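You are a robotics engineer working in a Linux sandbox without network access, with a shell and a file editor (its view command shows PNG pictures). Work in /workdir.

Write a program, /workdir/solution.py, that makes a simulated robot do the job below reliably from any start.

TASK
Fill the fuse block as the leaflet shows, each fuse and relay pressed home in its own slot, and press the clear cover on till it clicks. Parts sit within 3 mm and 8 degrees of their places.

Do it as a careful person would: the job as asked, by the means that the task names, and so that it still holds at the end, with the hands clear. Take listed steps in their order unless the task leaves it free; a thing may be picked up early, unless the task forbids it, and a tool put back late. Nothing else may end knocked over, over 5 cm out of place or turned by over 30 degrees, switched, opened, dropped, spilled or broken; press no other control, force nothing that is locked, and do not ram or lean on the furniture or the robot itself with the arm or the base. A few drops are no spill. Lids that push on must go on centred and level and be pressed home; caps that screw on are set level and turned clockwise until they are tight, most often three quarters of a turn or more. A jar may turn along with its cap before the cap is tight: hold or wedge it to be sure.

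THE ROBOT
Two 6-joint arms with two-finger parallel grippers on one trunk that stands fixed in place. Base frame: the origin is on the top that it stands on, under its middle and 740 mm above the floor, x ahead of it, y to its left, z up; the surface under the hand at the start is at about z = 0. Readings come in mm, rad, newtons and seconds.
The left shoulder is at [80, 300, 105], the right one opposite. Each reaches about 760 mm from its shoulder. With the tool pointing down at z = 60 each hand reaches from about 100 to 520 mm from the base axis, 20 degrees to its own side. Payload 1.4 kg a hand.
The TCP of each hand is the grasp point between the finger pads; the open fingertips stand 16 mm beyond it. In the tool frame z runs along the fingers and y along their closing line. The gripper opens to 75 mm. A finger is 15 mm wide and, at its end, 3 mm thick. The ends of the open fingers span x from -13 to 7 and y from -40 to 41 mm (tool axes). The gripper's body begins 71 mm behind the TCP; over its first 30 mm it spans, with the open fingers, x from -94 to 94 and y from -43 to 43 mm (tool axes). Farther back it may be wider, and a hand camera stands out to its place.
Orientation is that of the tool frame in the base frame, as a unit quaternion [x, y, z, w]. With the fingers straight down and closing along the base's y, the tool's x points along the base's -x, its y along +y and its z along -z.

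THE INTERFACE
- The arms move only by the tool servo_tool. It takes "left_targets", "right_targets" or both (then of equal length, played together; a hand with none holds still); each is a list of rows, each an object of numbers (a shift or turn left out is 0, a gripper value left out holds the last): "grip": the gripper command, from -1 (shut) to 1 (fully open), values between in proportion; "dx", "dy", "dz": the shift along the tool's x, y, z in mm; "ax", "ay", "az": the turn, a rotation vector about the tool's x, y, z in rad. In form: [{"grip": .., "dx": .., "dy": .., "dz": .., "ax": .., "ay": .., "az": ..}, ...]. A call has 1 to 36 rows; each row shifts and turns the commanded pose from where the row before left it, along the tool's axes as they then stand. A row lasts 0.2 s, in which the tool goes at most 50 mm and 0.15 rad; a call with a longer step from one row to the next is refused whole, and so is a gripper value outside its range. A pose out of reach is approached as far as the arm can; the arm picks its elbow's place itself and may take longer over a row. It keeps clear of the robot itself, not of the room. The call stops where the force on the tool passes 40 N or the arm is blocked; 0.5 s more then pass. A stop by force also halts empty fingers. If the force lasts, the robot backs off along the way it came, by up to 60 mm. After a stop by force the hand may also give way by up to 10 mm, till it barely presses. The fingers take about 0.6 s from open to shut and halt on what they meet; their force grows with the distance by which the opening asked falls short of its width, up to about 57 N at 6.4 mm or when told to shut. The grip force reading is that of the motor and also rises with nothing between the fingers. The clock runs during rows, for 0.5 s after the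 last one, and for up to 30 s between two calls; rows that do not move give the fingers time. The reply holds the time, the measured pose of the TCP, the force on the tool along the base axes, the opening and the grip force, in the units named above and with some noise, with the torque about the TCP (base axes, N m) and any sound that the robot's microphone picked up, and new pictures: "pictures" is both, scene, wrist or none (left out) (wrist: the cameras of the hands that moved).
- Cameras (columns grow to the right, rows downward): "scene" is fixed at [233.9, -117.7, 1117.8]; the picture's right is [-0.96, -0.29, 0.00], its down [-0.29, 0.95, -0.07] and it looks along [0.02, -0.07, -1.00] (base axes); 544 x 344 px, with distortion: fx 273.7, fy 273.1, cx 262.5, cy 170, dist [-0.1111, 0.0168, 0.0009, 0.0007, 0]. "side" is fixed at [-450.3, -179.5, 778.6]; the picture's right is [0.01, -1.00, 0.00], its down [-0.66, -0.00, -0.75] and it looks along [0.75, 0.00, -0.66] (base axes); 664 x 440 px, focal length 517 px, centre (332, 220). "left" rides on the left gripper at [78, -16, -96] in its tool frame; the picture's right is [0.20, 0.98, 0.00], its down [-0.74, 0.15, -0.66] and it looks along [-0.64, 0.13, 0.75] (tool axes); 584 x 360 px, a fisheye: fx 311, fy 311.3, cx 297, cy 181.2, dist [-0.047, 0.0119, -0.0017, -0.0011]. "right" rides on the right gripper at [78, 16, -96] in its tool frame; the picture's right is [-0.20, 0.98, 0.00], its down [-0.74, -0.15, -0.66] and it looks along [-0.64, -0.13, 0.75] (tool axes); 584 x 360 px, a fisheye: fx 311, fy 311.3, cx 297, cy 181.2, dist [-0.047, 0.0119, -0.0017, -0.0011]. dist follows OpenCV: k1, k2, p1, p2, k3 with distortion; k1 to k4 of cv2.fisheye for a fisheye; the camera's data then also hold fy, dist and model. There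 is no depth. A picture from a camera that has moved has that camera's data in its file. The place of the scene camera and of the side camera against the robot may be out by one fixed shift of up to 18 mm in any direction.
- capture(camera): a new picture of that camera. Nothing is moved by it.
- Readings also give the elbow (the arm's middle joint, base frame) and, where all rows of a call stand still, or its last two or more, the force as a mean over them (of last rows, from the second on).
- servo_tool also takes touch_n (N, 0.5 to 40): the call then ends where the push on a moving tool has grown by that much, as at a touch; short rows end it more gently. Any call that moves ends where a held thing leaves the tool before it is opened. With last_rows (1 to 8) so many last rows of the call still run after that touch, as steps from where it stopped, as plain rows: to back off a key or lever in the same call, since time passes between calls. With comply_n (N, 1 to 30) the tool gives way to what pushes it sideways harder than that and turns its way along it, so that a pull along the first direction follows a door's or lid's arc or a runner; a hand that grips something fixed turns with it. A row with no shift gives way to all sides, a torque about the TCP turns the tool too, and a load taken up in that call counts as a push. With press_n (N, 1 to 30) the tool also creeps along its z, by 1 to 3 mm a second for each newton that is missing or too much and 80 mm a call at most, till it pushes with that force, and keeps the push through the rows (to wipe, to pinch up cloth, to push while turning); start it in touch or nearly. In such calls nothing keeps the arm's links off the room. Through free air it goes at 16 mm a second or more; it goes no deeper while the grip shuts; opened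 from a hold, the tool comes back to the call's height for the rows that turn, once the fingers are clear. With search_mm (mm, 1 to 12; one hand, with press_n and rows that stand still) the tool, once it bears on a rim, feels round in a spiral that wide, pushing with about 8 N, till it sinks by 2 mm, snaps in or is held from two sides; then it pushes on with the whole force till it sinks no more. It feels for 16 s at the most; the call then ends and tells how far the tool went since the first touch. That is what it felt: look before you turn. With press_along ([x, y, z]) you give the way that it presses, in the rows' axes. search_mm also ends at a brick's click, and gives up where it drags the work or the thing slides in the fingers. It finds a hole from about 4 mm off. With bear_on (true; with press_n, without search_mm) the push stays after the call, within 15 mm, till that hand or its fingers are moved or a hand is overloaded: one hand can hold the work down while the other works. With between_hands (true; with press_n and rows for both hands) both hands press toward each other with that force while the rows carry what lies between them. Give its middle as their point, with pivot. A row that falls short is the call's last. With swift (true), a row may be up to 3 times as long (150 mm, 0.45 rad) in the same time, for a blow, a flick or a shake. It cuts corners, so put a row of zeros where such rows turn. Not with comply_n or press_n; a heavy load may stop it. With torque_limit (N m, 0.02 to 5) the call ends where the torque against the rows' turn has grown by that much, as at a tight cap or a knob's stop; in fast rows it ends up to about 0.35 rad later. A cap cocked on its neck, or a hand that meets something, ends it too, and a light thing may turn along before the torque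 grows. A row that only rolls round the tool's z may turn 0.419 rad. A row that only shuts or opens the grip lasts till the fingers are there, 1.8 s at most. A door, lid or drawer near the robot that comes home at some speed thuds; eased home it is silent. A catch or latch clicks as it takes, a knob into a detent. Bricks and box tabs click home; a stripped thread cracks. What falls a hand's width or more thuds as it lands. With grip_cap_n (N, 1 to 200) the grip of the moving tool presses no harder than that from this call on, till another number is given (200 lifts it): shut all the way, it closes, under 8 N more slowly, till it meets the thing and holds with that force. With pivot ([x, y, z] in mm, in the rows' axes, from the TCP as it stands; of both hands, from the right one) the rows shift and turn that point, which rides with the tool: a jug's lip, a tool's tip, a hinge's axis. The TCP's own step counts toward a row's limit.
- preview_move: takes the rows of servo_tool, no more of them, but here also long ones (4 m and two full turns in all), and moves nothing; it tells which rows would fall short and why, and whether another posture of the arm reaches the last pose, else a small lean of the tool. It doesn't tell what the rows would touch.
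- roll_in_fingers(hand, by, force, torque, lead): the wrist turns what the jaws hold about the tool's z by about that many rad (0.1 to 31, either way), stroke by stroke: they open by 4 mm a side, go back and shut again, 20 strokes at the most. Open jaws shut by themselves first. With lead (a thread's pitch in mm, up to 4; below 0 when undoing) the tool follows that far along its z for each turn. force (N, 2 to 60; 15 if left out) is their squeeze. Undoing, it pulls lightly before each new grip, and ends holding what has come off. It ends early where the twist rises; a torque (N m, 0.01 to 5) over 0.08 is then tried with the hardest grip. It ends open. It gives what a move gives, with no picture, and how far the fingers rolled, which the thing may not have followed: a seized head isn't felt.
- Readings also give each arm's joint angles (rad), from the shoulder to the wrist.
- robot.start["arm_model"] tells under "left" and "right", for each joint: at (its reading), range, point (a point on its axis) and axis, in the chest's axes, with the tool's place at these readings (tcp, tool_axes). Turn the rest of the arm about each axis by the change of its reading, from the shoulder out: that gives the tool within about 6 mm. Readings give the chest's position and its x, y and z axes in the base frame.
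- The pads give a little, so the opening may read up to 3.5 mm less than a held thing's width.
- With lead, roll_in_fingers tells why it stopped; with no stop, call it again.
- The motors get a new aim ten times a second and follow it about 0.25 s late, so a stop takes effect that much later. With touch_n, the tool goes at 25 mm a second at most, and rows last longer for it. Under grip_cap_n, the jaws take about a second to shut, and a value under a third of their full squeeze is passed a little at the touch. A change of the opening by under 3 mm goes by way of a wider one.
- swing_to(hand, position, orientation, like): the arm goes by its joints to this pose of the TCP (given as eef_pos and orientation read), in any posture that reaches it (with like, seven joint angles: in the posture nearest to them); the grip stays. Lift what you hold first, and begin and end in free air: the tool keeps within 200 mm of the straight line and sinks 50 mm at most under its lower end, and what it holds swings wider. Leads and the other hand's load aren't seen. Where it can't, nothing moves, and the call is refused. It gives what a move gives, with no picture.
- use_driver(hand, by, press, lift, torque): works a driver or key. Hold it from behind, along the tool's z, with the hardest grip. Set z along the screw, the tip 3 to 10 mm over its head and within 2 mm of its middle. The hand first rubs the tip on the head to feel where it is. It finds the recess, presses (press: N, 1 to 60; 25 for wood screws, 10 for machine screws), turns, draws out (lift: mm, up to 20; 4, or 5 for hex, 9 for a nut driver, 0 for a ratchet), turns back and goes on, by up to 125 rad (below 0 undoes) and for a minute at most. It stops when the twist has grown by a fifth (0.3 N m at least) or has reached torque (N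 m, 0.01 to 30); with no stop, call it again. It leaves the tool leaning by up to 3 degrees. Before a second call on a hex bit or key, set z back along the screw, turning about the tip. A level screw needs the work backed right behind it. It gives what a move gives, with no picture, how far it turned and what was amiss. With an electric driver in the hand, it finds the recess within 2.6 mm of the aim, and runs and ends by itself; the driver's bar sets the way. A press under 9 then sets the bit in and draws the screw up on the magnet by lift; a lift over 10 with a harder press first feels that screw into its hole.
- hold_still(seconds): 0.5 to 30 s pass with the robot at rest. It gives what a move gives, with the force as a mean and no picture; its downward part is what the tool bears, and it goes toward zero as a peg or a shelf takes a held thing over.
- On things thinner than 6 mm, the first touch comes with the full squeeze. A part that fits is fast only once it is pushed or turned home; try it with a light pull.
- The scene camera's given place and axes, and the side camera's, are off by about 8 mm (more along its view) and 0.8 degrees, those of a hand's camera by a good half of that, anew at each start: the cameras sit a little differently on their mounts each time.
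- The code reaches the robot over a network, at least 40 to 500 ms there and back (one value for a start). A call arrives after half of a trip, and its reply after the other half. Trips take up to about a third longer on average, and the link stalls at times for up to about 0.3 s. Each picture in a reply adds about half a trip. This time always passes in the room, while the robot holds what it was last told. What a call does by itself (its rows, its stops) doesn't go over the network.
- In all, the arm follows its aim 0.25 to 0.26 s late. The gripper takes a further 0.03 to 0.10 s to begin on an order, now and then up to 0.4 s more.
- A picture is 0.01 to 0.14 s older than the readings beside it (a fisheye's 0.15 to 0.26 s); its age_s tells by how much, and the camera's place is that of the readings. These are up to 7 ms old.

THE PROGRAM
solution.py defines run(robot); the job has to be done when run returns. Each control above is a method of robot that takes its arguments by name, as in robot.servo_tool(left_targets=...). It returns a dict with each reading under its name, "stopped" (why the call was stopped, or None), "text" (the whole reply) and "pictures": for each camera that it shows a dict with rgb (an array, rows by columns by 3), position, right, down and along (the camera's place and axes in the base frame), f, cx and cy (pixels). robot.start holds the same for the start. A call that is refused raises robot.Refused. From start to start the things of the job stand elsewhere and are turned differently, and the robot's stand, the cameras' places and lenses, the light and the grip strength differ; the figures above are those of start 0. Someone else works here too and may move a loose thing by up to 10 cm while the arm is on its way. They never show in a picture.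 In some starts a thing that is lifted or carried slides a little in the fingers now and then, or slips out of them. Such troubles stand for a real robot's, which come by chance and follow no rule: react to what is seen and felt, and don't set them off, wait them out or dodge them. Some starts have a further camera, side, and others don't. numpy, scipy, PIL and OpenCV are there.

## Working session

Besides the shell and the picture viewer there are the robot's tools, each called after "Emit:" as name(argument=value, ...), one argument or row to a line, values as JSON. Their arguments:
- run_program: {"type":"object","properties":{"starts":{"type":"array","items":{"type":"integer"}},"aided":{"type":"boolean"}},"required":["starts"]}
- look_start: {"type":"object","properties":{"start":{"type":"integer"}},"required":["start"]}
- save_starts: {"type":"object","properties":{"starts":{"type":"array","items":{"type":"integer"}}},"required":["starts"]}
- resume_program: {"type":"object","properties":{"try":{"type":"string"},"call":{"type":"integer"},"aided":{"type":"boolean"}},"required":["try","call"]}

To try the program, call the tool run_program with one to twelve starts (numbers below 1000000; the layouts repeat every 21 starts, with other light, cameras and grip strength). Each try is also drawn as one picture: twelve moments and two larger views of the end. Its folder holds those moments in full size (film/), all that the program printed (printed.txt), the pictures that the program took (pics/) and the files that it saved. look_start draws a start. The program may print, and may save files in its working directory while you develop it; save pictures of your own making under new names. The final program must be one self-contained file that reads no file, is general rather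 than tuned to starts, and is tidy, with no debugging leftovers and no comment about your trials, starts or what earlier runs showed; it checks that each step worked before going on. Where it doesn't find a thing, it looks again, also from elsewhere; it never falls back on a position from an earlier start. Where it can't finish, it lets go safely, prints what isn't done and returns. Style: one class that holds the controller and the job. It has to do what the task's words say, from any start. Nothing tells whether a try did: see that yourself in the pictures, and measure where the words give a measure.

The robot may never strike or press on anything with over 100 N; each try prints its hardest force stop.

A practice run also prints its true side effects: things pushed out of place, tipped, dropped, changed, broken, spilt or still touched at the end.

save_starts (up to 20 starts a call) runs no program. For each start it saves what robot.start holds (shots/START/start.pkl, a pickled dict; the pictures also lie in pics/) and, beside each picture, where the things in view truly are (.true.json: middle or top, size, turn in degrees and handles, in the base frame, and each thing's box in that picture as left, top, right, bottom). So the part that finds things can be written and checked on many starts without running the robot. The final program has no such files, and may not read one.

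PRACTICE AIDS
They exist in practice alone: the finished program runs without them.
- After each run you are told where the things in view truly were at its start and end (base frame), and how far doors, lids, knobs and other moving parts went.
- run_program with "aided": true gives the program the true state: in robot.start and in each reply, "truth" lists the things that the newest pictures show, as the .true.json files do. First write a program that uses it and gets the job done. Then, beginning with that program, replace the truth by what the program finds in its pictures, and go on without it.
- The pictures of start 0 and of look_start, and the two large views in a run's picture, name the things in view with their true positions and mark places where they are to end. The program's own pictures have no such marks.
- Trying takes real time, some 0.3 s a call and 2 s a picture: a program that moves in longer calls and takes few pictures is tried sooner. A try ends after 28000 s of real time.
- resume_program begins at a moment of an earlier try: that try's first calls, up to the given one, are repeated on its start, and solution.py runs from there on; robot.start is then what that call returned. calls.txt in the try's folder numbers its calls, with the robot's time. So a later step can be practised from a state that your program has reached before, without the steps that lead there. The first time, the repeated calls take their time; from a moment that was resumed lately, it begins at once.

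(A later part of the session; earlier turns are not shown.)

```bash
cd /workdir; cat src/b_motion.py src/c_calib.py
```

```text
class FuseBlockJob:
    """The controller of both arms, and the job that they do."""

    def __init__(self, robot):
        self.robot = robot
        self.reply = robot.start
        self.random = np.random.default_rng(0)
        self.arms = [self.make_arm(name, sign) for name, sign in (("right", 1), ("left", -1))]
        self.worker = self.helper = None
        self.block = self.leaflet = self.cover = None
        self.holders, self.parts, self.heard = [], [], []
        self.face, self.face_patches = self.draw_face()

    # ---- The arms' state ----

    def make_arm(self, name, sign):
        model = self.reply["arm_model"][name]
        base = np.array([*np.round(model["point"][0][:2], -1), round(self.reply["chest position"][2])])
        arm = Record(name=name, sign=sign, base=base, stand=pose(base), offsets=np.zeros(6), mount_error=np.zeros(6),
                     stand_error=np.zeros(5), lag=USUAL_LAG.copy(), opening=FULL_OPENING, load=np.zeros((0, 3)),
                     sightings=[], calibrated=False, adrift=False)
        arm.command, arm.joints = self.read_joints(arm), self.read_joints(arm)
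        arm.mount = inverse(self.nominal(arm, arm.command)) @ self.make_view(self.reply["pictures"][name]).pose
        return arm

    def read_joints(self, arm):
        """The joint readings, with both arms counted alike and sharpened by the finer reading of the TCP."""
        read = self.reply[arm.name + "_joint angles"]
        joints = np.array([arm.sign * read[0], read[1], read[3], read[4],
                           arm.sign * (read[5] - np.pi / 2), arm.sign * read[6]])
        lever = slopes(lambda values: self.nominal(arm, values)[:3, 3], joints)
        missing = self.reply[arm.name + "_eef_pos"] - self.nominal(arm, joints)[:3, 3]
        return joints + lever.T @ np.linalg.solve(lever @ lever.T + 1e4 * np.eye(3), missing)

    def take_reply(self, arm, reply, path=()):
        """Notes where the joints are now; the first one trails its motor on the side that it came from."""
        self.reply = reply
        self.heard += re.findall(r"\w+", " ".join(re.findall(r"heard:(.*)", reply["text"])))
        read, swing = self.read_joints(arm), arm.joints[0]
        for angle in [joints[0] for joints in path if abs(joints[0] - read[0]) > 0.015] + [read[0]]:
            swing = np.clip(swing, angle - BACKLASH, angle + BACKLASH)
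        arm.joints = np.r_[swing, read[1:]]

    @staticmethod
    def nominal(arm, joints):
        """The pose of the tool as the robot itself reckons it."""
        return chain(pose(arm.base), joints)[-1]

    @staticmethod
    def frames(arm, joints):
        return chain(arm.stand, joints + arm.offsets + sag(joints))

    def tool(self, arm, joints=None):
        """The true pose of the tool."""
        return self.frames(arm, arm.joints if joints is None else joints)[-1]

    def camera(self, arm, joints=None):
        return self.tool(arm, joints) @ arm.mount @ nudge(arm.mount_error)

    @staticmethod
    def joints_for(arm, tool, spare=0.04):
        """The joint readings at which the tool truly has a pose, or None if it is out of reach."""
        joints = solve_joints(arm.stand, tool)
        if joints is None:
            return None
        joints = joints - arm.offsets
        joints = joints - sag(joints)
        inside = (joints > LOWER + spare).all() and (joints < UPPER - spare).all() and joints[2] > 0.45
        return joints if inside else None

    def posture(self, arm, tool):
        joints = self.joints_for(arm, tool, 0.0)
        if joints is None:
            raise Setback("a pose is out of reach")
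        return joints

    def width(self, arm):
        return self.reply[arm.name + "_width"]

    # ---- Keeping clear ----

    @staticmethod
    def hand_points(arm, opening):
        """Points on the outside of the gripper and its camera, in the tool frame."""
        finger = FINGER + opening / 2 * Y
        body = [(x, y, z) for x in np.linspace(-92, 8, 5) for y in np.linspace(-43, 43, 7) for z in (-68, -95)]
        stalk = np.linspace((-10, 0, -105), arm.mount[:3, 3], 5)
        housing = apply(arm.mount, corners((-13, -13, -22), (13, 13, 3)))
        return np.vstack([finger, finger * (1, -1, 1), body, stalk, housing])

    @staticmethod
    def link_balls(frames):
        """Balls that hold the arm's links, from the elbow to the gripper's motor: middles and radii."""
        forearm = apply(frames[2], np.linspace((-60, 0, 0), (-60, 0, 245), 6))
        wrist = np.vstack([frames[3][:3, 3], apply(frames[3], [(-45, 0, 74), (0, 0, 74)]),
                           apply(frames[5], [(0, 0, 30), (0, 0, 60)])])
        return np.vstack([forearm, wrist]), np.r_[np.full(6, 42), 42, 38, 38, 32, 32]

    def gaps(self, arm, joints, solids, hand):
        """How far each point of the arm stays from the solids and from the rest of the robot."""
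        frames = self.frames(arm, joints)
        balls, radii = self.link_balls(frames)
        points = np.vstack([apply(frames[-1], hand), balls])
        radii = np.r_[np.zeros(len(hand)), radii]
        gaps = distance_to_solids(points, solids)
        gaps = np.minimum(gaps, distance_to_rod(points, 0 * Z, 1200 * Z) - 40)
        gaps = np.minimum(gaps, distance_to_rod(points, 0 * Z, 60 * Z) - 52)
        for other in self.arms:
            post = distance_to_rod(points, other.base * (1, 1, 0), other.base) - 48
            if other is arm:
                post = np.minimum(post, distance_to_rod(points, frames[1][:3, 3], frames[2][:3, 3]) - 38)
                post[len(hand):len(hand) + 7] = np.inf
            else:
                theirs = self.frames(other, other.command)
                spine = [frame[:3, 3] for frame in theirs[1:4]] + [apply(theirs[-1], (0, 0, -50))]
                for start, end, radius in zip(spine, spine[1:], (50, 80, 115)):
                    post = np.minimum(post, distance_to_rod(points, start, end) - radius)
            gaps = np.minimum(gaps, post)
        return gaps - radii

    def room(self, arm, joints, solids, hand):
        return self.gaps(arm, joints, solids, hand).min()

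    def furniture(self):
        """The solids that the arm passes over on its way, taken tall enough for any part on them."""
        solids = [solid(pose(), (-2000, -2000, -100), (2000, 2000, 40 if self.cover else 60))]
        solids.append(solid(self.block, (-100, -65, -FACE_Z), (100, 65, 30)))
        if self.cover and not self.cover.carried:
            solids.append(solid(self.cover.frame, (-105, -70, -LID[2]), (105, 70, 20)))
        return solids + self.backdrop()

    def backdrop(self):
        """The solids of the leaflet and of the wall behind it."""
        board = self.leaflet @ pose(axes=turn(-X * LEAN))
        return [solid(board, (-220, -2, -10), (220, 175, 305)),
                solid(self.block, (-2000, BENCH_HIGH[1], -100), (2000, 900, 2000))]

    # ---- Moving ----

    def send(self, arm, path, still=0, **options):
        """Plays joint readings as rows of the tool, in as many calls as it takes; False if it was stopped."""
        frames = [self.nominal(arm, joints) for joints in [arm.command] + list(path)]
        rows = [dict(zip(("dx", "dy", "dz", "ax", "ay", "az"), map(float, difference(a, b))))
                for a, b in zip(frames, frames[1:])] + [{"dx": 0.0} for _ in range(still)]
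        rows[0]["grip"] = 2 * arm.opening / FULL_OPENING - 1
        pictures = options.pop("pictures", "none")
        for first in range(0, len(rows), 36):
            last = first + 36 >= len(rows)
            reply = self.robot.servo_tool(**{arm.name + "_targets": rows[first:first + 36]},
                                          pictures=pictures if last else "none", **options)
            self.take_reply(arm, reply, path[first:first + 36])
            if reply["stopped"]:
                arm.command, arm.adrift = arm.joints, True
                return False
        if len(path):
            arm.command = path[-1]
        return True

    def in_steps(self, arm, start, goal, stride=30.0, twist=0.13):
        """The joint readings on the straight way between two postures, a row apart."""
        count = 1
        while True:
            path = np.linspace(start, goal, count + 1)
            frames = [self.nominal(arm, joints) for joints in path]
            steps = np.array([difference(a, b) for a, b in zip(frames, frames[1:])])
            excess = max(np.linalg.norm(steps[:, :3], axis=1).max() / stride,
                         np.linalg.norm(steps[:, 3:], axis=1).max() / twist)
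            if excess <= 1:
                return list(path[1:])
            count = int(count * excess) + 1

    def way_out(self, arm, joints, solids, hand, margin):
        """Postures that lead away from all that is near, until the arm is a margin clear; None if it is hemmed in."""
        def crowding(values):
            return np.log(np.exp(-self.gaps(arm, values, solids, hand) / 6).sum(keepdims=True))

        stops = [joints]
        while self.room(arm, stops[-1], solids, hand) < margin:
            if len(stops) > 20:
                return None
            step = -0.05 * unit(slopes(crowding, stops[-1], 0.01)[0] * (1, 1, 1, 1, 0.5, 0.5))
            stops.append(np.clip(stops[-1] + step, LOWER + 0.02, UPPER - 0.02))
        return stops

    def route(self, arm, goal, margin):
        """Postures that lead to the goal in free air, or None: straight, over a rise, or along random trees."""
        solids = self.furniture()
        hand = np.vstack([self.hand_points(arm, max(arm.opening, self.width(arm))), arm.load])
        first, last = (self.way_out(arm, joints, solids, hand, margin + 4) for joints in (arm.command, goal))
        if first is None or last is None:
            return None

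        def free(start, end):
            between = self.random.permutation(np.linspace(start, end, 2 + int(np.abs(end - start).max() / 0.04)))
            return all(self.room(arm, joints, solids, hand) >= margin for joints in between)

        def raised(joints):
            return np.clip(joints + (0, -0.14, 0, 0.04, 0, 0), LOWER + 0.05, UPPER - 0.05)

        start, end = first.pop(), last.pop()
        for stops in ([start, end], [start, raised((start + end) / 2), end], [start, raised(start), raised(end), end]):
            if all(free(a, b) for a, b in zip(stops, stops[1:])):
                return first + stops + last[::-1]
        trees = ([[start]], [[end]])
        for attempt in range(600):
            tree, other = trees[attempt % 2], trees[1 - attempt % 2]
            aim = self.random.uniform((-2.4, -1.0, 0.6, 0.2, -0.9, -1.9), (2.4, 0.8, 2.5, 1.5, 0.9, 1.9))
            branch = min(tree, key=lambda stops: np.linalg.norm((stops[-1] - aim)[:5]))
            new = branch[-1] + unit(aim - branch[-1]) * self.random.uniform(0.15, 0.7)
            if not (LOWER < new).all() or not (new < UPPER).all() or not free(branch[-1], new):
                continue
            tree.append(branch + [new])
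            meeting = min(other, key=lambda stops: np.linalg.norm((stops[-1] - new)[:5]))
            if free(new, meeting[-1]):
                stops = (tree[-1] + meeting[::-1])[::1 - 2 * (attempt % 2)]
                first.append(stops.pop(0))
                while stops:
                    stops = stops[next((i for i in range(len(stops) - 1, 0, -1) if free(first[-1], stops[i])), 0):]
                    first.append(stops.pop(0))
                return first + last[::-1]
        return None

    def restate_command(self, arm):
        """Sets the commanded pose anew, since a stop leaves it unknown by some millimetres."""
        tool = self.nominal(arm, arm.command)
        try:
            self.take_reply(arm, self.robot.swing_to(
                hand=arm.name, position=tool[:3, 3].tolist(), orientation=Rotation.from_matrix(tool[:3, :3]).as_quat().tolist(),
                like=[float(angle) for angle in self.reply[arm.name + "_joint angles"]]))
            arm.adrift = False
        except self.robot.Refused:
            pass

    def travel(self, arm, goal, **options):
        """Takes the arm through free air to a posture."""
        if arm.adrift:
            self.restate_command(arm)
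        stops = self.route(arm, goal, 35) or self.route(arm, goal, 20) or self.route(arm, goal, 8)
        if stops is None:
            raise Setback("there is no clear way")
        path = [joints for a, b in zip(stops, stops[1:]) for joints in self.in_steps(arm, a, b)]
        if not self.send(arm, path, **options):
            raise Setback("the arm was stopped on its way")

    def glide(self, arm, goal, stride=15.0, lag=False, **options):
        """Takes the tool in a straight line to a pose, aiming off by its lag if asked; False if it was stopped."""
        start = self.tool(arm, arm.command)
        step = difference(start, self.tool(arm, self.posture(arm, goal) + arm.lag) if lag else goal)
        count = int(max(np.linalg.norm(step[:3]) / stride, np.linalg.norm(step[3:]) / 0.1)) + 1
        return self.send(arm, [self.posture(arm, start @ nudge(step * (i + 1) / count)) for i in range(count)], **options)

    def move_by(self, arm, shift, stride=4.0, **options):
        """Shifts the commanded pose in a straight line; False if the arm was stopped."""
        return self.glide(arm, shifted(self.tool(arm, arm.command), shift), stride, **options)

    def set_opening(self, arm, opening, **options):
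        arm.opening = float(np.clip(opening, 0, FULL_OPENING))
        self.send(arm, [], still=2, **options)

    def close_on(self, arm, width):
        """Shuts a hand in stages, so that it does not flick a light thing."""
        rows = [{"grip": 2 * max(opening, 0) / FULL_OPENING - 1} for opening in (width + 1.5, width - 2, 0)]
        arm.opening = 0.0
        self.take_reply(arm, self.robot.servo_tool(**{arm.name + "_targets": rows}))

    def settle(self, arm, goal, tolerance, tries=3):
        """Brings the tool to a pose by the same short way down, again and again, aiming off by what it missed."""
        target, near, above = (self.posture(arm, shifted(goal, height * Z)) for height in (0, 7, 14))
        for attempt in range(tries):
            path = self.in_steps(arm, arm.command, near + arm.lag, 15) if attempt else []
            path += self.in_steps(arm, (path or [arm.command])[-1], above + SIDEWAYS + arm.lag, 15)
            path += list(np.array([(above + SIDEWAYS + near) / 2, near, (near + target) / 2, target]) + arm.lag)
            if not self.send(arm, path, still=1):
                raise Setback("the arm was stopped on its way")
            miss = apply(self.tool(arm), TIP) - apply(goal, TIP)
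            self.trace('miss', miss)
            if np.linalg.norm(miss * (1, 1, 0.5)) < tolerance * (1 + 0.3 * attempt):
                return
            arm.lag = np.clip(arm.lag + (0.8 if attempt == 0 else 0.5) * (target - arm.joints), -0.04, 0.04)

    # ---- Pictures ----

    @staticmethod
    def make_view(picture):
        left, _, right = np.linalg.svd(np.stack([picture[key] for key in ("right", "down", "along")], 1))
        rgb = np.asarray(picture["rgb"], np.float32)
        return Record(rgb=rgb, grey=cv2.cvtColor(rgb, cv2.COLOR_RGB2GRAY),
                      pose=pose(picture["position"], left @ right),
                      focal=np.array([picture["f"], picture.get("fy", picture["f"])]),
                      centre=np.array([picture["cx"], picture["cy"]]),
                      dist=np.r_[picture.get("dist", ()), np.zeros(5)], fisheye=picture.get("model") == "fisheye",
                      arm=None, free=np.ones(rgb.shape[:2], np.float32), paints={})

    def look(self, arm):
        """A view from a hand's camera, taken at rest, with its true pose and the gripper masked out."""
        self.send(arm, [], still=1, pictures="wrist")
        view = self.make_view(self.reply["pictures"][arm.name])
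        view.arm, view.joints, view.opening = arm, arm.joints, self.width(arm)
        view.pose = self.camera(arm, view.joints)
        self.mask_gripper(view)
        self.balance(view, self.block)
        return view

    def mask_gripper(self, view):
        arm = view.arm
        camera = arm.mount @ nudge(arm.mount_error)
        hidden = np.zeros(view.grey.shape, np.uint8)
        pieces = [np.array([(x, side * (view.opening / 2 + y), z) for z, back, thickness in pair
                            for x in (back, FINGER_FRONT) for y in (-0.5, thickness)])
                  for side in (-1, 1) for pair in zip(FINGER_PROFILE, FINGER_PROFILE[1:])]
        pieces += [corners((-98, y, -95), (9, y + 13, -55)) for y in range(-65, 65, 13)]
        for piece in pieces:
            cv2.fillConvexPoly(hidden, cv2.convexHull(np.round(project(view, piece, camera)).astype(np.int32)), 1)
        reach = 3 if arm.calibrated else 41
        lit = cv2.circle(np.zeros_like(hidden), np.round(view.centre).astype(int), round(view.focal[0]), 1, -1)
        view.free = (lit > cv2.dilate(hidden, np.ones((reach, reach), np.uint8))).astype(np.float32)

    def viewpoint(self, arm, target, distance, axes, up=0.25):
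        """The posture that shows a target from a distance, `up` rad from the picture's middle, or None."""
        sight = axes @ arm.mount[:3, :3] @ (0, -np.sin(up), np.cos(up))
        joints = self.joints_for(arm, pose(target - distance * sight - axes @ arm.mount[:3, 3], axes), 0.06)
        if joints is None or sight[2] > -0.4:
            return None
        hand = np.vstack([self.hand_points(arm, FULL_OPENING), arm.load])
        return joints if self.room(arm, joints, self.furniture(), hand) > (12 if arm.calibrated else 35) else None

    # ---- The block, and calibrating the arms on it ----

    @staticmethod
    def draw_face():
        """The block's face as its sockets are printed, and the patches of it that can be matched."""
        points = grid(MAP_SIZE, 4 * MAP_SCALE)
        face, patches = np.full(points.shape[:2], 22, np.float32), []

        def paint(x, y, width, depth, grey):
            face[np.ix_(np.abs(points[:, 0, 1] - y) < depth / 2, np.abs(points[0, :, 0] - x) < width / 2)] = grey

        for kind, _, x, y in PLAN:
            (width, depth), slots = SOCKETS[kind]
            paint(x, y, width, depth, 60)
            for dx, dy, wide, deep in slots:
                paint(x + dx, y + dy, wide + 2.4, deep + 2.4, 130)
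                paint(x + dx, y + dy, wide, deep, 19)
            if kind == "relay":
                paint(x, y - 14.4, 22.2, 2.2, 175)
            patches.append((x, y + 1.5, width + 6, depth + 3))
        face = cv2.resize(face, None, fx=0.25, fy=0.25, interpolation=cv2.INTER_AREA)
        return cv2.GaussianBlur(face, (0, 0), 1.5), patches

    def learn_labels(self, views):
        """Adds the printed labels to the face, so that it is known with the sockets filled."""
        points = apply(self.block, grid(MAP_SIZE, MAP_SCALE))
        total, weights = self.face * 1e-9, 1e-9
        for view in views:
            pixels = project(view, points, self.block @ view.in_block)
            sight = apply(self.block, view.in_block[:3, 3]) - points
            distance = np.linalg.norm(sight, axis=-1)
            weight = (sample(view.free, pixels) > 0.999) * (sight[..., 2] / distance * (150 / distance) ** 2) ** 3
            total, weights = total + weight * sample(view.grey, pixels), weights + weight
        self.face = (total / weights).astype(np.float32)
        self.face_patches += [(x + dx, y - SOCKETS[kind][0][1] / 2 - 4.7, 15, 9)
                              for kind, _, x, y in PLAN for dx in (-7.5, 7.5)]

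    def search_block(self, view, middle, reach, yaws):
        """Score and pose of the best match of the whole block within reach of a place."""
        scale = 0.5
        points = grid(PLATE_SIZE, scale)
        template = np.zeros(points.shape[:2], np.float32)
        inside = (np.abs(points[..., :2]) < np.array(FACE_SIZE) / 2).all(-1)
        face = cv2.GaussianBlur(self.face, (0, 0), 4)
        template[inside] = sample(face, (points[inside][:, :2] + np.array(MAP_SIZE) / 2) * MAP_SCALE)
        for kind, _, x, y in PLAN:
            template[(np.abs(points[..., :2] - (x, y - SOCKETS[kind][0][1] / 2 - 5, )) < (13, 2.5)).all(-1)] = 100
        template[~inside] = 80
        template = cv2.GaussianBlur(template, (0, 0), 1)[4:-4, 13:-13]
        area = grid(np.array(template.shape[::-1]) / scale + 2 * reach, scale)
        best = (-1.0, None)
        for yaw in yaws:
            frame = pose((*middle[:2], FACE_Z), turn(Z * yaw))
            pixels = project(view, apply(frame, area))
            image, free = sample(view.grey, pixels), sample(view.free, pixels)
            level = np.percentile(image[free > 0.5], 60) if free.max() > 0.5 else 1
            image = np.where(free > 0.5, np.minimum(image, 1.3 * level), 0.5 * level).astype(np.float32)
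            score, offset = best_match(cv2.GaussianBlur(image, (0, 0), 0.7), template)
            if score > best[0]:
                best = (score, frame @ pose((*offset / scale, 0)))
        return best

    def sight_block(self, view, block, reaches, doubt):
        """Fits the camera's pose in the block's frame to the printed face; False if too little of it shows.

        doubt tells by how many mm the camera may be from where it is thought to be.
        """
        camera = thought = inverse(block) @ view.pose
        usual = doubt * np.repeat((1, 0.005), 3)
        for reach in reaches:
            points, pixels = [], []
            for x, y, width, depth in self.face_patches:
                patch = grid((width, depth), MAP_SCALE) + (x, y, 0)
                template = sample(self.face, (patch[..., :2] + np.array(MAP_SIZE) / 2) * MAP_SCALE - 0.5)
                window = grid((np.array(template.shape[::-1]) + 2 * round(reach * MAP_SCALE)) / MAP_SCALE, MAP_SCALE)
                score, offset = best_match(sample(view.grey, project(view, window + (x, y, 0), camera)), template)
                shift = np.r_[offset / MAP_SCALE, 0]
                if score > 0.7 and sample(view.free, project(view, patch[::3, ::3] + shift, camera)).min() > 0.5:
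                    points.append((x, y, 0))
                    pixels.append(project(view, shift + (x, y, 0), camera))
            if len(points) < 4 or np.linalg.svd(points - np.mean(points, 0))[1][1] < min(doubt - 5, 15):
                return False

            def misses(values):
                return np.r_[(project(view, points, thought @ nudge(values)) - pixels).ravel(), 0.2 * values / usual]

            fit = least_squares(misses, difference(thought, camera), loss="cauchy", f_scale=0.5, x_scale=usual)
            camera = thought @ nudge(fit.x)
        if np.median(np.abs(fit.fun[:-6])) > 0.3:
            return False
        view.patches = len(points)
        view.in_block, view.spread = camera, 0.2 ** 2 * np.linalg.inv(fit.jac.T @ fit.jac)
        return True

    def seen_block(self, view, block):
        """The block's pose as a view shows it, which takes up what the calibration missed; else the pose given."""
        return view.pose @ inverse(view.in_block) if self.sight_block(view, block, (5, 1.5), 1.5) else block

    def find_fingertips(self, arm):
        """The open fingertips, in the tool frame and as pixels: their edges are in all the sightings."""
        lens, camera = arm.sightings[0], arm.mount @ nudge(arm.mount_error)
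        slope = [np.linalg.norm(np.gradient(view.rgb, axis=(0, 1)), axis=(0, 3)) for view in arm.sightings]
        image = np.mean([np.sqrt(each) for each in slope], 0) ** 2
        tips = []
        for side in (-1, 1):
            mark = np.array([FINGER_FRONT, side * FULL_OPENING / 2, 16])
            pixel = project(lens, mark, camera)
            outline = np.array([(x, side * (FULL_OPENING / 2 + y), z) for z, back, thickness in FINGER_PROFILE[:4]
                                for x in (back, FINGER_FRONT) for y in (0, thickness - 1)])
            hull = cv2.convexHull(np.round((project(lens, outline, camera) - pixel + (20, 10)) * 4 - 0.5).astype(np.int32))
            template = cv2.polylines(np.zeros((160, 160), np.float32), [hull], True, 1.0, 3)
            template = cv2.GaussianBlur(cv2.resize(template, (40, 40), interpolation=cv2.INTER_AREA), (0, 0), 0.9)
            window = sample(image, pixel + (0, 10) + grid((110, 110), 1)[..., :2])
            score, offset = best_match(window, template)
            if score > 0.5:
                tips.append((mark, pixel + offset))
        return tips

    def adjust(self, arm, tips=()):
        """Fits the arm's stand, joint zeros and camera mount to its sightings; the worker also places the block."""
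        block, leads = self.block, arm is self.worker
        usual = np.r_[np.array([100, 100, 0.2]) * (1 if leads else 1e-6), np.array([0.4, 0.7, 0.7, 1.5, 1.5, 2.5]) * DEG,
                      np.full(3, 4.0), np.full(3, 0.6 * DEG), np.full(2, 1e-4 if leads else 12), 3, DEG, DEG]
        weights = []
        for view in arm.sightings:
            here = self.camera(arm, view.joints)
            play = slopes(lambda joints: difference(here, self.camera(arm, joints)), view.joints)
            play = play * DEG * np.array([0.06, 0.04, 0.04, 0.06, 0.05, 0.06])
            weights.append(np.linalg.cholesky(np.linalg.inv(view.spread + play @ play.T)).T)

        def misses(scaled):
            place, arm.offsets, arm.mount_error, arm.stand_error = np.split(scaled * usual, (3, 9, 15))
            self.block = block @ pose((*place[:2], 0), turn(Z * place[2]))
            arm.stand = pose(arm.base) @ nudge(np.r_[arm.stand_error, 0])
            result = [weight @ difference(self.camera(arm, view.joints), self.block @ view.in_block)
                      for view, weight in zip(arm.sightings, weights)]
            result += [(project(arm.sightings[0], mark, arm.mount @ nudge(arm.mount_error)) - pixel) / 0.5
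                       for mark, pixel in tips]
            return np.concatenate(result + [scaled])

        start = np.r_[np.zeros(3), arm.offsets, arm.mount_error, arm.stand_error] / usual
        fit = least_squares(misses, start, loss="soft_l1", f_scale=2.0, max_nfev=30)
        return np.sqrt(np.mean(misses(fit.x) ** 2))

    def calibration_posture(self, arm, used):
        """The posture showing the block that differs most from those used so far."""
        options = []
        outward = heading(self.block[:3, 3] - arm.base)
        for _ in range(1500):
            axes = downward(outward + self.random.uniform(-2.0, 2.0), self.random.uniform(-0.5, 0.7),
                            self.random.uniform(-0.7, 0.7))
            joints = self.viewpoint(arm, self.block[:3, 3], self.random.uniform(170, 330), axes, 0.3)
            if joints is not None and apply(inverse(self.block), self.camera(arm, joints)[:3, 3])[2] > 120:
                options.append(joints)
            if len(options) == 40:
                break
        if not options:
            raise Setback("the %s hand cannot look at the block" % arm.name)
        if not used:
            return min(options, key=lambda joints: self.camera(arm, joints)[2, 2] + abs(joints[5]) / 3)
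        return max(options, key=lambda joints: np.linalg.norm((used - joints) * (2, 2, 2, 2, 1.5, 0.8), axis=1).min())

    def calibrate(self, arm, wanted=10):
        """Looks at the block from many sides, to learn where the hand truly is for what its joints read."""
        self.set_opening(arm, FULL_OPENING)
        used = []
        for _ in range(3 * wanted):
            used.append(self.calibration_posture(arm, used))
            try:
                self.travel(arm, used[-1], still=1)
            except Setback:
                continue
            view = self.look(arm)
            yaw = heading(self.block[:, 0])
            wide = len(arm.sightings) < 2
            _, block = self.search_block(view, self.block[:3, 3], 70 if wide else 20,
                                         yaw + DEG * (np.arange(-9, 10, 1.5) if wide else np.arange(-2, 3, 2)))
            if not self.sight_block(view, block, (7, 3, 1.5), 30):
                continue
            arm.sightings.append(view)
            tips = self.find_fingertips(arm) if len(arm.sightings) >= 4 else ()
            arm.calibrated = self.adjust(arm, tips) < 2 and len(tips) == 2
            if arm.calibrated and len(arm.sightings) >= wanted:
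                return
        if not arm.calibrated:
            raise Setback("the %s hand could not be calibrated on the block" % arm.name)
```

```bash
cd /workdir; cat src/d_scene.py src/e_fit.py src/f_find.py
```

```text
    # ---- The table ----

    @staticmethod
    def balance(view, frame):
        """Adds to a view its colours as they would be with the mat at its usual green."""
        points = apply(frame, grid((900, 700), 0.1) * (1, 1, 0)) * (1, 1, 0)
        pixels = project(view, points)
        colours = sample(view.rgb, pixels)[sample(view.free, pixels) > 0.99]
        tints = np.log(colours[:, ::2] + 2) - np.log(colours[:, 1:2] + 2)
        green = (tints[:, 0] < -0.2) & (tints[:, 1] < -0.08) & (colours[:, 1] > 25)
        mat = np.median(colours[green], 0) if green.sum() > 30 else MAT
        view.colours = view.rgb * (MAT / mat).astype(np.float32)
        tint = np.log(view.colours[..., ::2] + 4) - np.log(view.colours[..., 1:2] + 4)
        view.off_mat = np.linalg.norm(tint - np.log((MAT[::2] + 4) / (MAT[1] + 4)), axis=-1).astype(np.float32)

    def find_leaflet(self, views, middle, stages):
        """The middle of the leaflet's lower edge: where white board rises from the mat.

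        Each stage gives the size of the area to search, the step and the turns to try.
        """
        images = [cv2.GaussianBlur(((view.off_mat > 0.2) * (view.colours.min(-1) > MAT[1]) * np.float32(1)
                                    - (view.off_mat < 0.15)) * view.free, (0, 0), 1) for view in views]
        slope, half = np.array([0, np.sin(LEAN), np.cos(LEAN)]), LEAFLET_SIZE[0] / 2
        row, column = np.linspace(-200, 200, 21)[:, None] * X, np.linspace(10, 130, 9)[:, None] * slope
        for size, step, yaws in stages:
            points = np.vstack([row + step * slope, column - (half - step) * X, column + (half - step) * X,
                                row - step * Y, column - (half + step) * X, column + (half + step) * X])
            signs, places, options = np.repeat((1, -1), len(points) // 2), grid(size, 1 / step).reshape(-1, 3), []
            for yaw in yaws:
                spots = apply(middle, places[:, None] + points @ turn(Z * yaw * DEG).T)
                scores = sum(sample(image, project(view, spots)) @ signs for view, image in zip(views, images))
                options.append((scores.max(), yaw, places[scores.argmax()]))
            _, yaw, place = max(options, key=lambda option: option[0])
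            middle = middle @ pose(place, turn(Z * yaw * DEG))
        return middle

    # ---- Fitting shapes to pictures ----

    @staticmethod
    def paint(view, colour):
        """How much each pixel of a balanced view has a colour, from 0 to 1."""
        if colour not in view.paints:
            hue, saturation, value = cv2.split(cv2.cvtColor(cv2.GaussianBlur(view.colours, (0, 0), 0.6), cv2.COLOR_RGB2HSV))
            if colour in HUES:
                off = np.abs((hue - HUES[colour] + 180) % 360 - 180)
                near = ramp(off, 30, 20) if colour in ("green", "blue") else ramp(off, 14, 9)
                amount = near * ramp(saturation - 8 / (value + 1), 0.38, 0.54)
            elif colour == "black":
                amount = ramp(value, 55, 35) * ramp(view.off_mat, 0.08, 0.2)
            elif colour == "cream":
                amount = ramp(view.colours[..., 0] / (view.colours[..., 2] + 4), 1.03, 1.12) * ramp(saturation, 0.55, 0.45) * ramp(value, 30, 50)
            else:
                amount = ramp(view.off_mat, 0.1, 0.24) * ramp(saturation, 0.4, 0.3) * ramp(value, 25, 45)
            view.paints[colour] = amount.astype(np.float32)
        return view.paints[colour]

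    def in_sight(self, view, points):
        """Which points are in the picture and not behind the gripper."""
        pixels = project(view, points)
        inside = ((pixels > 4) & (pixels < np.array(view.grey.shape[::-1]) - 5)).all(-1)
        if view.arm is None or not len(points):
            return inside
        eye = (view.arm.mount @ nudge(view.arm.mount_error))
        local = apply(eye @ inverse(view.pose), points)
        levels = np.r_[np.arange(17.0, -30, -1.5), np.arange(-30, -90, -5)]
        share = (levels - local[:, 2:]) / (eye[2, 3] - local[:, 2:] + 1e-9)
        x, y = (local[:, axis, None] + share * (eye[axis, 3] - local[:, axis, None]) for axis in (0, 1))
        z, back, thickness = np.array(FINGER_PROFILE[::-1]).T
        beside = np.abs(y) - view.opening / 2
        finger = (beside > -1) & (beside < np.interp(levels, z, thickness) + 1)
        blocked = (finger | (levels < -55) & (np.abs(y) < 66)) & (share > 0) & (share < 1)
        return inside & ~(blocked & (x < FINGER_FRONT + 1) & (x > np.interp(levels, z, back) - 1)).any(1)

    def outline(self, view, shape, frame, blades=True):
        """The visible points on a shape's outline: their numbers, their pixels and the way outward from these."""
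        eye = apply(inverse(frame), view.pose[:3, 3])
        facing = (shape.faces @ eye - (shape.faces * shape.points[:, None]).sum(-1)) > 0
        chosen = np.flatnonzero((facing[:, 0] != facing[:, 1]) & (shape.on_body | blades))
        chosen = chosen[~hidden_by(shape.boxes, shape.points[chosen], eye)]
        chosen = chosen[self.in_sight(view, apply(frame, shape.points[chosen]))]
        points = shape.points[chosen]
        pixels, along, out = project(view, apply(frame, [points, points + 0.1 * shape.ways[chosen],
                                                         points + 0.1 * shape.faces[chosen].sum(1)]))
        across = unit((along - pixels)[:, ::-1] * (1, -1))
        return chosen, pixels, across * np.sign(((out - pixels) * across).sum(1))[:, None]

    def find_edges(self, view, pixels, outward, reach, colour=None):
        """How far out from each pixel an edge lies, and how clear it is; with a colour, the edge of that colour."""
        steps = np.arange(-reach - 2, reach + 2.1, 0.5)
        spots = pixels[:, None] + outward[:, None] * steps[:, None]
        if colour:
            total = np.cumsum(sample(self.paint(view, colour), spots), 1)
            scores = (2 * total[:, 4:-4] - total[:, :-8] - total[:, 8:]) / 4
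        else:
            line = sample(view.colours, spots)
            scores = np.linalg.norm(line[:, 5:-3] - line[:, 3:-5], axis=-1) / 40
        steps, rows = steps[4:-4], np.arange(len(pixels))
        best = (scores * (1 - 0.4 * (steps / reach) ** 2))[:, 1:-1].argmax(1) + 1
        before, peak, after = (scores[rows, best + i] for i in (-1, 0, 1))
        fraction = np.clip((before - after) / np.minimum(2 * (before - 2 * peak + after), -1e-6), -1, 1)
        return steps[best] + 0.5 * fraction - 0.25 * bool(colour), ramp(peak, 0.12, 0.5) * (np.abs(fraction) < 1)

    def fit_shape(self, views, shape, frame, colour, prior, reaches=(6, 3, 0, 0, 0)):
        """Moves a shape until its outline lies on the edges in the views; gives its pose, its spread and the views.

        prior gives weighted misses for a pose. A reach in pixels seeks the colour's border, 0 any edge close by.
        All views but the last may shift a little, since the arm's pose is not known to the pixel.
        """
        given, count = views, len(views)
        views = [Record(**vars(view)) for view in given]
        usual = np.r_[np.full(3, 10.0), np.ones(3), np.tile((1.5, 1.5, 0.12), count - 1), 0.01, 0.01, 0.12]
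        for reach in reaches:
            rows, misses, weights = [], [], []
            for index, view in enumerate(views):
                chosen, pixels, outward = self.outline(view, shape, frame, blades=not reach)
                if not len(chosen):
                    continue
                miss, clear = self.find_edges(view, pixels, outward, reach or 2, colour if reach else None)
                points = shape.points[chosen]
                moved = project(view, apply(frame, points + 0.01 * np.eye(3)[:, None])) - pixels
                shift = (moved * outward).sum(-1).T / 0.01
                own = np.kron(np.arange(count) == index, np.c_[outward, np.ones(len(chosen))])
                rows.append(np.hstack([shift, np.cross(points, shift), own]))
                misses.append(miss)
                weights.append(clear * np.where(shape.on_body[chosen], 1, 0.5))
            if not rows:
                return frame, np.diag(usual[:6] ** 2), views
            rows, misses, weights = np.vstack(rows), np.concatenate(misses), np.concatenate(weights)
            pull = slopes(lambda values: prior(frame @ nudge(values)), np.zeros(6))
            known = np.diag(usual ** -2)
            known[:6, :6] += pull.T @ pull
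            shifts = np.ravel([(*(view.centre - first.centre), 0) for view, first in zip(views, given)])
            back = np.r_[pull.T @ prior(frame), shifts / usual[6:] ** 2]
            step, scale = np.zeros(len(usual)), 0.3 + 0.25 * reach
            for widening in (4, 2, 1, 1):
                trust = weights / (1 + ((misses - rows @ step) / (scale * widening)) ** 2) / (2 * scale) ** 2
                information = known + rows.T @ (rows * trust[:, None])
                step = np.linalg.solve(information, rows.T @ (trust * misses) - back)
            frame = frame @ nudge(step)
            for view, shift in zip(views, step[6:].reshape(-1, 3)):
                view.centre = view.centre + shift[:2]
        return frame, np.linalg.inv(information)[:6, :6], views

    def agreement(self, views, shape, frame):
        """The shares of the body's outline and of the blades' outline that lie on edges in the views."""
        scores, on_body = [np.zeros(0)], [np.zeros(0, bool)]
        for view in views:
            chosen, pixels, outward = self.outline(view, shape, frame)
            if len(chosen):
                miss, clear = self.find_edges(view, pixels, outward, 2)
                scores.append(clear * ramp(np.abs(miss), 1.5, 0.5))
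                on_body.append(shape.on_body[chosen])
        scores, on_body = np.concatenate(scores), np.concatenate(on_body)
        return tuple((scores[chosen].sum() + 0.6) / (chosen.sum() + 3) for chosen in (on_body, ~on_body))

    def overlap(self, view, shape, frame, colour):
        """How well the body's silhouette covers a patch of its colour, and no less than that patch."""
        pixels = project(view, apply(frame, shape.corners[:8]))
        low = np.clip(pixels.min(0) - 6, 0, view.grey.shape[::-1]).astype(int)
        high = np.clip(pixels.max(0) + 7, 0, view.grey.shape[::-1]).astype(int)
        window = np.s_[low[1]:high[1], low[0]:high[0]]
        amount, free = self.paint(view, colour)[window], view.free[window]
        if not amount.size:
            return 0.0
        inside = np.zeros(amount.shape, np.uint8)
        cv2.fillConvexPoly(inside, cv2.convexHull(np.round((pixels - low) * 16).astype(np.int32)), 1, shift=4)
        return float((amount * inside * free).sum() / ((np.maximum(amount, inside) * free).sum() + 10))

    # ---- Looking for the things on the table ----

    def screens(self):
        """The frames and boxes that hide what lies behind them."""
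        posts = [box((80, 80, 1200))] + [box((80, 80, 160), arm.base * (1, 1, 0)) for arm in self.arms]
        return [(self.block, [box((*BODY_SIZE, FACE_Z - 1), -FACE_Z * Z)]), (pose(), posts),
                (self.leaflet @ pose(axes=turn(-X * LEAN)), [box((LEAFLET_SIZE[0], 4, LEAFLET_SIZE[1]), 2 * Y)])]

    def shows(self, view, points):
        """How well a view shows points, from 0 where they are hidden or far to 1."""
        sight = view.pose[:3, 3] - points
        distance = np.linalg.norm(sight, axis=1)
        worth = sample(view.free, project(view, points)) * ramp(distance, 750, 280) * ramp(sight[:, 2] / distance, 0.25, 0.7)
        for frame, boxes in self.screens():
            chosen, local = np.flatnonzero(worth), inverse(frame)
            worth[chosen] *= ~hidden_by(np.array(boxes), apply(local, points[chosen]), apply(local, view.pose[:3, 3]))
        return worth

    def look_at(self, arm, targets, distances, merit):
        """Takes the view with the most merit among those that the arm can take of the targets, or None."""
        options, trial = [], Record(**vars(arm.sightings[0]))
        self.set_opening(arm, FULL_OPENING)
        for attempt in range(1500):
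            target = targets[self.random.integers(len(targets))]
            yaw = heading(target - arm.base) + self.random.uniform(-2.0, 2.0)
            axes = downward(yaw, self.random.uniform(-0.7, 0.7), self.random.uniform(-0.6, 0.6))
            joints = self.viewpoint(arm, target, self.random.uniform(*distances) + attempt / 10, axes, self.random.uniform(0.1, 0.35))
            if joints is not None:
                trial.pose = self.camera(arm, joints)
                options.append((merit(trial) / (1 + 0.15 * np.abs(joints - arm.command).max()), joints))
            if len(options) == 60:
                break
        for worth, joints in sorted(options, key=lambda option: -option[0])[:3]:
            try:
                if worth > 0:
                    self.travel(arm, joints, still=1)
                    return self.look(arm)
            except Setback:
                continue
        return None

    def scan(self, views, points, most):
        """Adds views until the points have been shown well twice, as far as they can be."""
        lack = np.maximum(1.4 - sum(self.shows(view, points) for view in views), 0) * np.ones(len(points))
        for _ in range(most):
            if lack.sum() < 0.03 * len(points):
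                break
            view = self.look_at(self.worker, points[lack > 0], (250, 450),
                                lambda trial: np.minimum(self.shows(trial, points), lack).sum() - 0.015 * len(points))
            if view is None:
                break
            views.append(view)
            lack = np.maximum(lack - self.shows(view, points), 0)
            self.trace('scan', lack.sum() / len(points))

    def table_points(self):
        """Points over the part of the table where loose things can lie."""
        points = apply(self.block, grid(SEARCH_SIZE, 1 / 35).reshape(-1, 3)) * (1, 1, 0) + 12 * Z
        behind = apply(inverse(self.leaflet), points)
        points = points[(np.abs(behind[:, 0]) > LEAFLET_SIZE[0] / 2) | (behind[:, 1] < 0)]
        solids = [solid(frame, *each) for frame, boxes in self.screens() for each in boxes]
        return points[(distance_to_solids(points, solids) > 5) & (points[:, 0] > -30)]

    def rule_out(self, views, things):
        """Marks in each view the pixels that known things, given as frames and boxes, do not account for."""
        for view in views:
            size, eye = np.array(view.grey.shape[::-1]), view.pose[:3, 3]
            ends = eye + 1500 * rays(view, grid(size, 1 / 3)[..., :2] + (size - 1) / 2)
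            covered = np.zeros(ends.shape[:2], np.float32)
            for frame, boxes in things:
                local = inverse(frame)
                covered += hidden_by(np.array(boxes), apply(local, ends).reshape(-1, 3), apply(local, eye)).reshape(covered.shape)
            view.open = view.free * (cv2.resize(covered, size) < 0.1)

    def surroundings(self, view):
        """The frames and boxes of all that is known and could be taken for a relay in a view."""
        things = self.screens() + [(frame, [each + ((-2, -2, 0), (2, 2, 1))]) for frame, each in self.fixtures()]
        things += [(pose(), [box((76, 206, 8), arm.base * (1, 1, 0)) for arm in self.arms] + [box((110, 110, 60))]),
                   (self.frames(view.arm, view.joints)[1], [box((110, 110, 340), -40 * Z)]),
                   (self.leaflet, [box((LEAFLET_SIZE[0], 180, 6), 90 * Y)])]
        return things + ([(self.cover.frame, self.cover.shape.boxes + ((-3, -3, 0), (3, 3, 3)))] if self.cover else [])

    def evidence(self, views, colours, height):
        """For each colour, a map of the bench: how well the views agree that it is there at a height."""
        points = apply(self.block, grid(BENCH_SIZE, 1 / CELL)) * (1, 1, 0) + height * Z
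        totals, weights = np.zeros((len(colours), points[..., 0].size), np.float32), 0.15
        for view in views:
            weight = self.shows(view, points.reshape(-1, 3)).astype(np.float32)
            chosen = np.flatnonzero(weight)
            pixels = project(view, points.reshape(-1, 3)[chosen])
            for total, colour in zip(totals, colours):
                paint = self.paint(view, colour)
                total[chosen] += weight[chosen] * sample(cv2.dilate(paint, None) if colour in HUES else paint, pixels) * sample(view.open, pixels)
            weight[chosen] *= sample(view.open, pixels)
            weights = weights + weight
        return (totals / weights).reshape(-1, *points.shape[:2])

    def find_patches(self, evidence, size, gap, count, least):
        """The scores and level poses of the best rectangles in a map that are clear a gap away from their rim."""
        points = grid((2 * CELL * int(max(size) * 0.72 / CELL + gap / CELL + 6) + CELL,) * 2, 1 / CELL)
        yaws = np.arange(0, np.pi, 6 / max(size)) if size[0] != size[1] else [0]
        scores = []
        for yaw in yaws:
            beyond = (np.abs(points @ turn(Z * yaw))[..., :2] - np.array(size) / 2).max(-1)
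            inside, ring = ramp(beyond, CELL / 2, -CELL / 2), (beyond > gap) & (beyond < gap + 12)
            scores.append(cv2.filter2D(evidence, -1, inside / inside.sum() - ring / ring.sum()))
        best, scores, found = np.argmax(scores, 0), np.max(scores, 0), []
        places = grid(BENCH_SIZE, 1 / CELL) - FACE_Z * Z
        while len(found) < count and scores.max() > least:
            at = np.unravel_index(scores.argmax(), scores.shape)
            found.append((scores[at], self.block @ pose(places[at], turn(Z * yaws[best[at]]))))
            scores[np.linalg.norm(places - places[at], axis=-1) < max(size) + 8] = 0
        return found

    def best_views(self, views, points, count):
        """The views that show points best, from different sides."""
        middle, chosen = np.mean(points, 0), []
        sights = np.array([view.pose[:3, 3] - middle for view in views]).reshape(-1, 3)
        worth = np.array([self.shows(view, points).mean() ** 2 for view in views]) / np.linalg.norm(sights, axis=1) ** 2
        while len(chosen) < count and worth.max(initial=0) > 1e-7:
            chosen.append(views[worth.argmax()])
            worth *= np.minimum(np.linalg.norm(unit(sights) - unit(sights[worth.argmax()]), axis=1) / 0.6, 1) ** 2
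        return chosen[::-1]

    def fit_level(self, views, shape, frame, colour, reaches):
        """Fits a shape that stands level on the table to views."""
        def prior(new):
            return np.r_[new[2, :2] / 0.004, (new[2, 3] - frame[2, 3]) / 0.5]

        return self.fit_shape(views, shape, frame, colour, prior, reaches)[0]

    def find_furnishings(self, views):
        """Finds the leaflet, the cover and the holders."""
        self.leaflet = self.find_leaflet(views, self.leaflet, [((160, 130), 8, range(-8, 9, 2)), ((24, 24), 3, np.arange(-2, 2.1, 0.5))])
        self.cover, self.holders = None, []
        for view in views:
            self.rule_out([view], self.surroundings(view))
        for _, frame in self.find_patches(self.evidence(views, ["black"], LID[2] + 12)[0], BODIES["cover"][:2], 8, 1, 0.4):
            self.cover = self.make_part("cover", "black", shifted(frame, LID[2] * Z))
            self.cover.frame = self.fit_level(self.best_views(views, frame[None, :3, 3] + 70 * Z, 2), self.cover.shape,
                                              self.cover.frame, "black", (8, 5, 3, 0, 0))
        cream = self.evidence(views, ["cream"], HOLDERS[0][2])[0]
        for size in HOLDERS:
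            for _, frame in self.find_patches(cream, size[:2], 2, 1, 0.55):
                shape = make_shape([box(size)], 6)
                frame = self.fit_level(self.best_views(views, apply(frame, shape.corners[1::2]), 3), shape, frame, "cream", (8, 5, 3, 0, 0))
                self.holders.append(Record(frame=frame, shape=shape))
                local = apply(inverse(frame) @ self.block, grid(BENCH_SIZE, 1 / CELL))[..., :2]
                cream[(np.abs(local) < np.array(size[:2]) / 2 + 6).all(-1)] = 0

    @staticmethod
    def make_part(kind, colour, frame):
        return Record(kind=kind, colour=colour, shape=SHAPES[kind], frame=frame, sure=False, home=False, carried=False, views=[])
```

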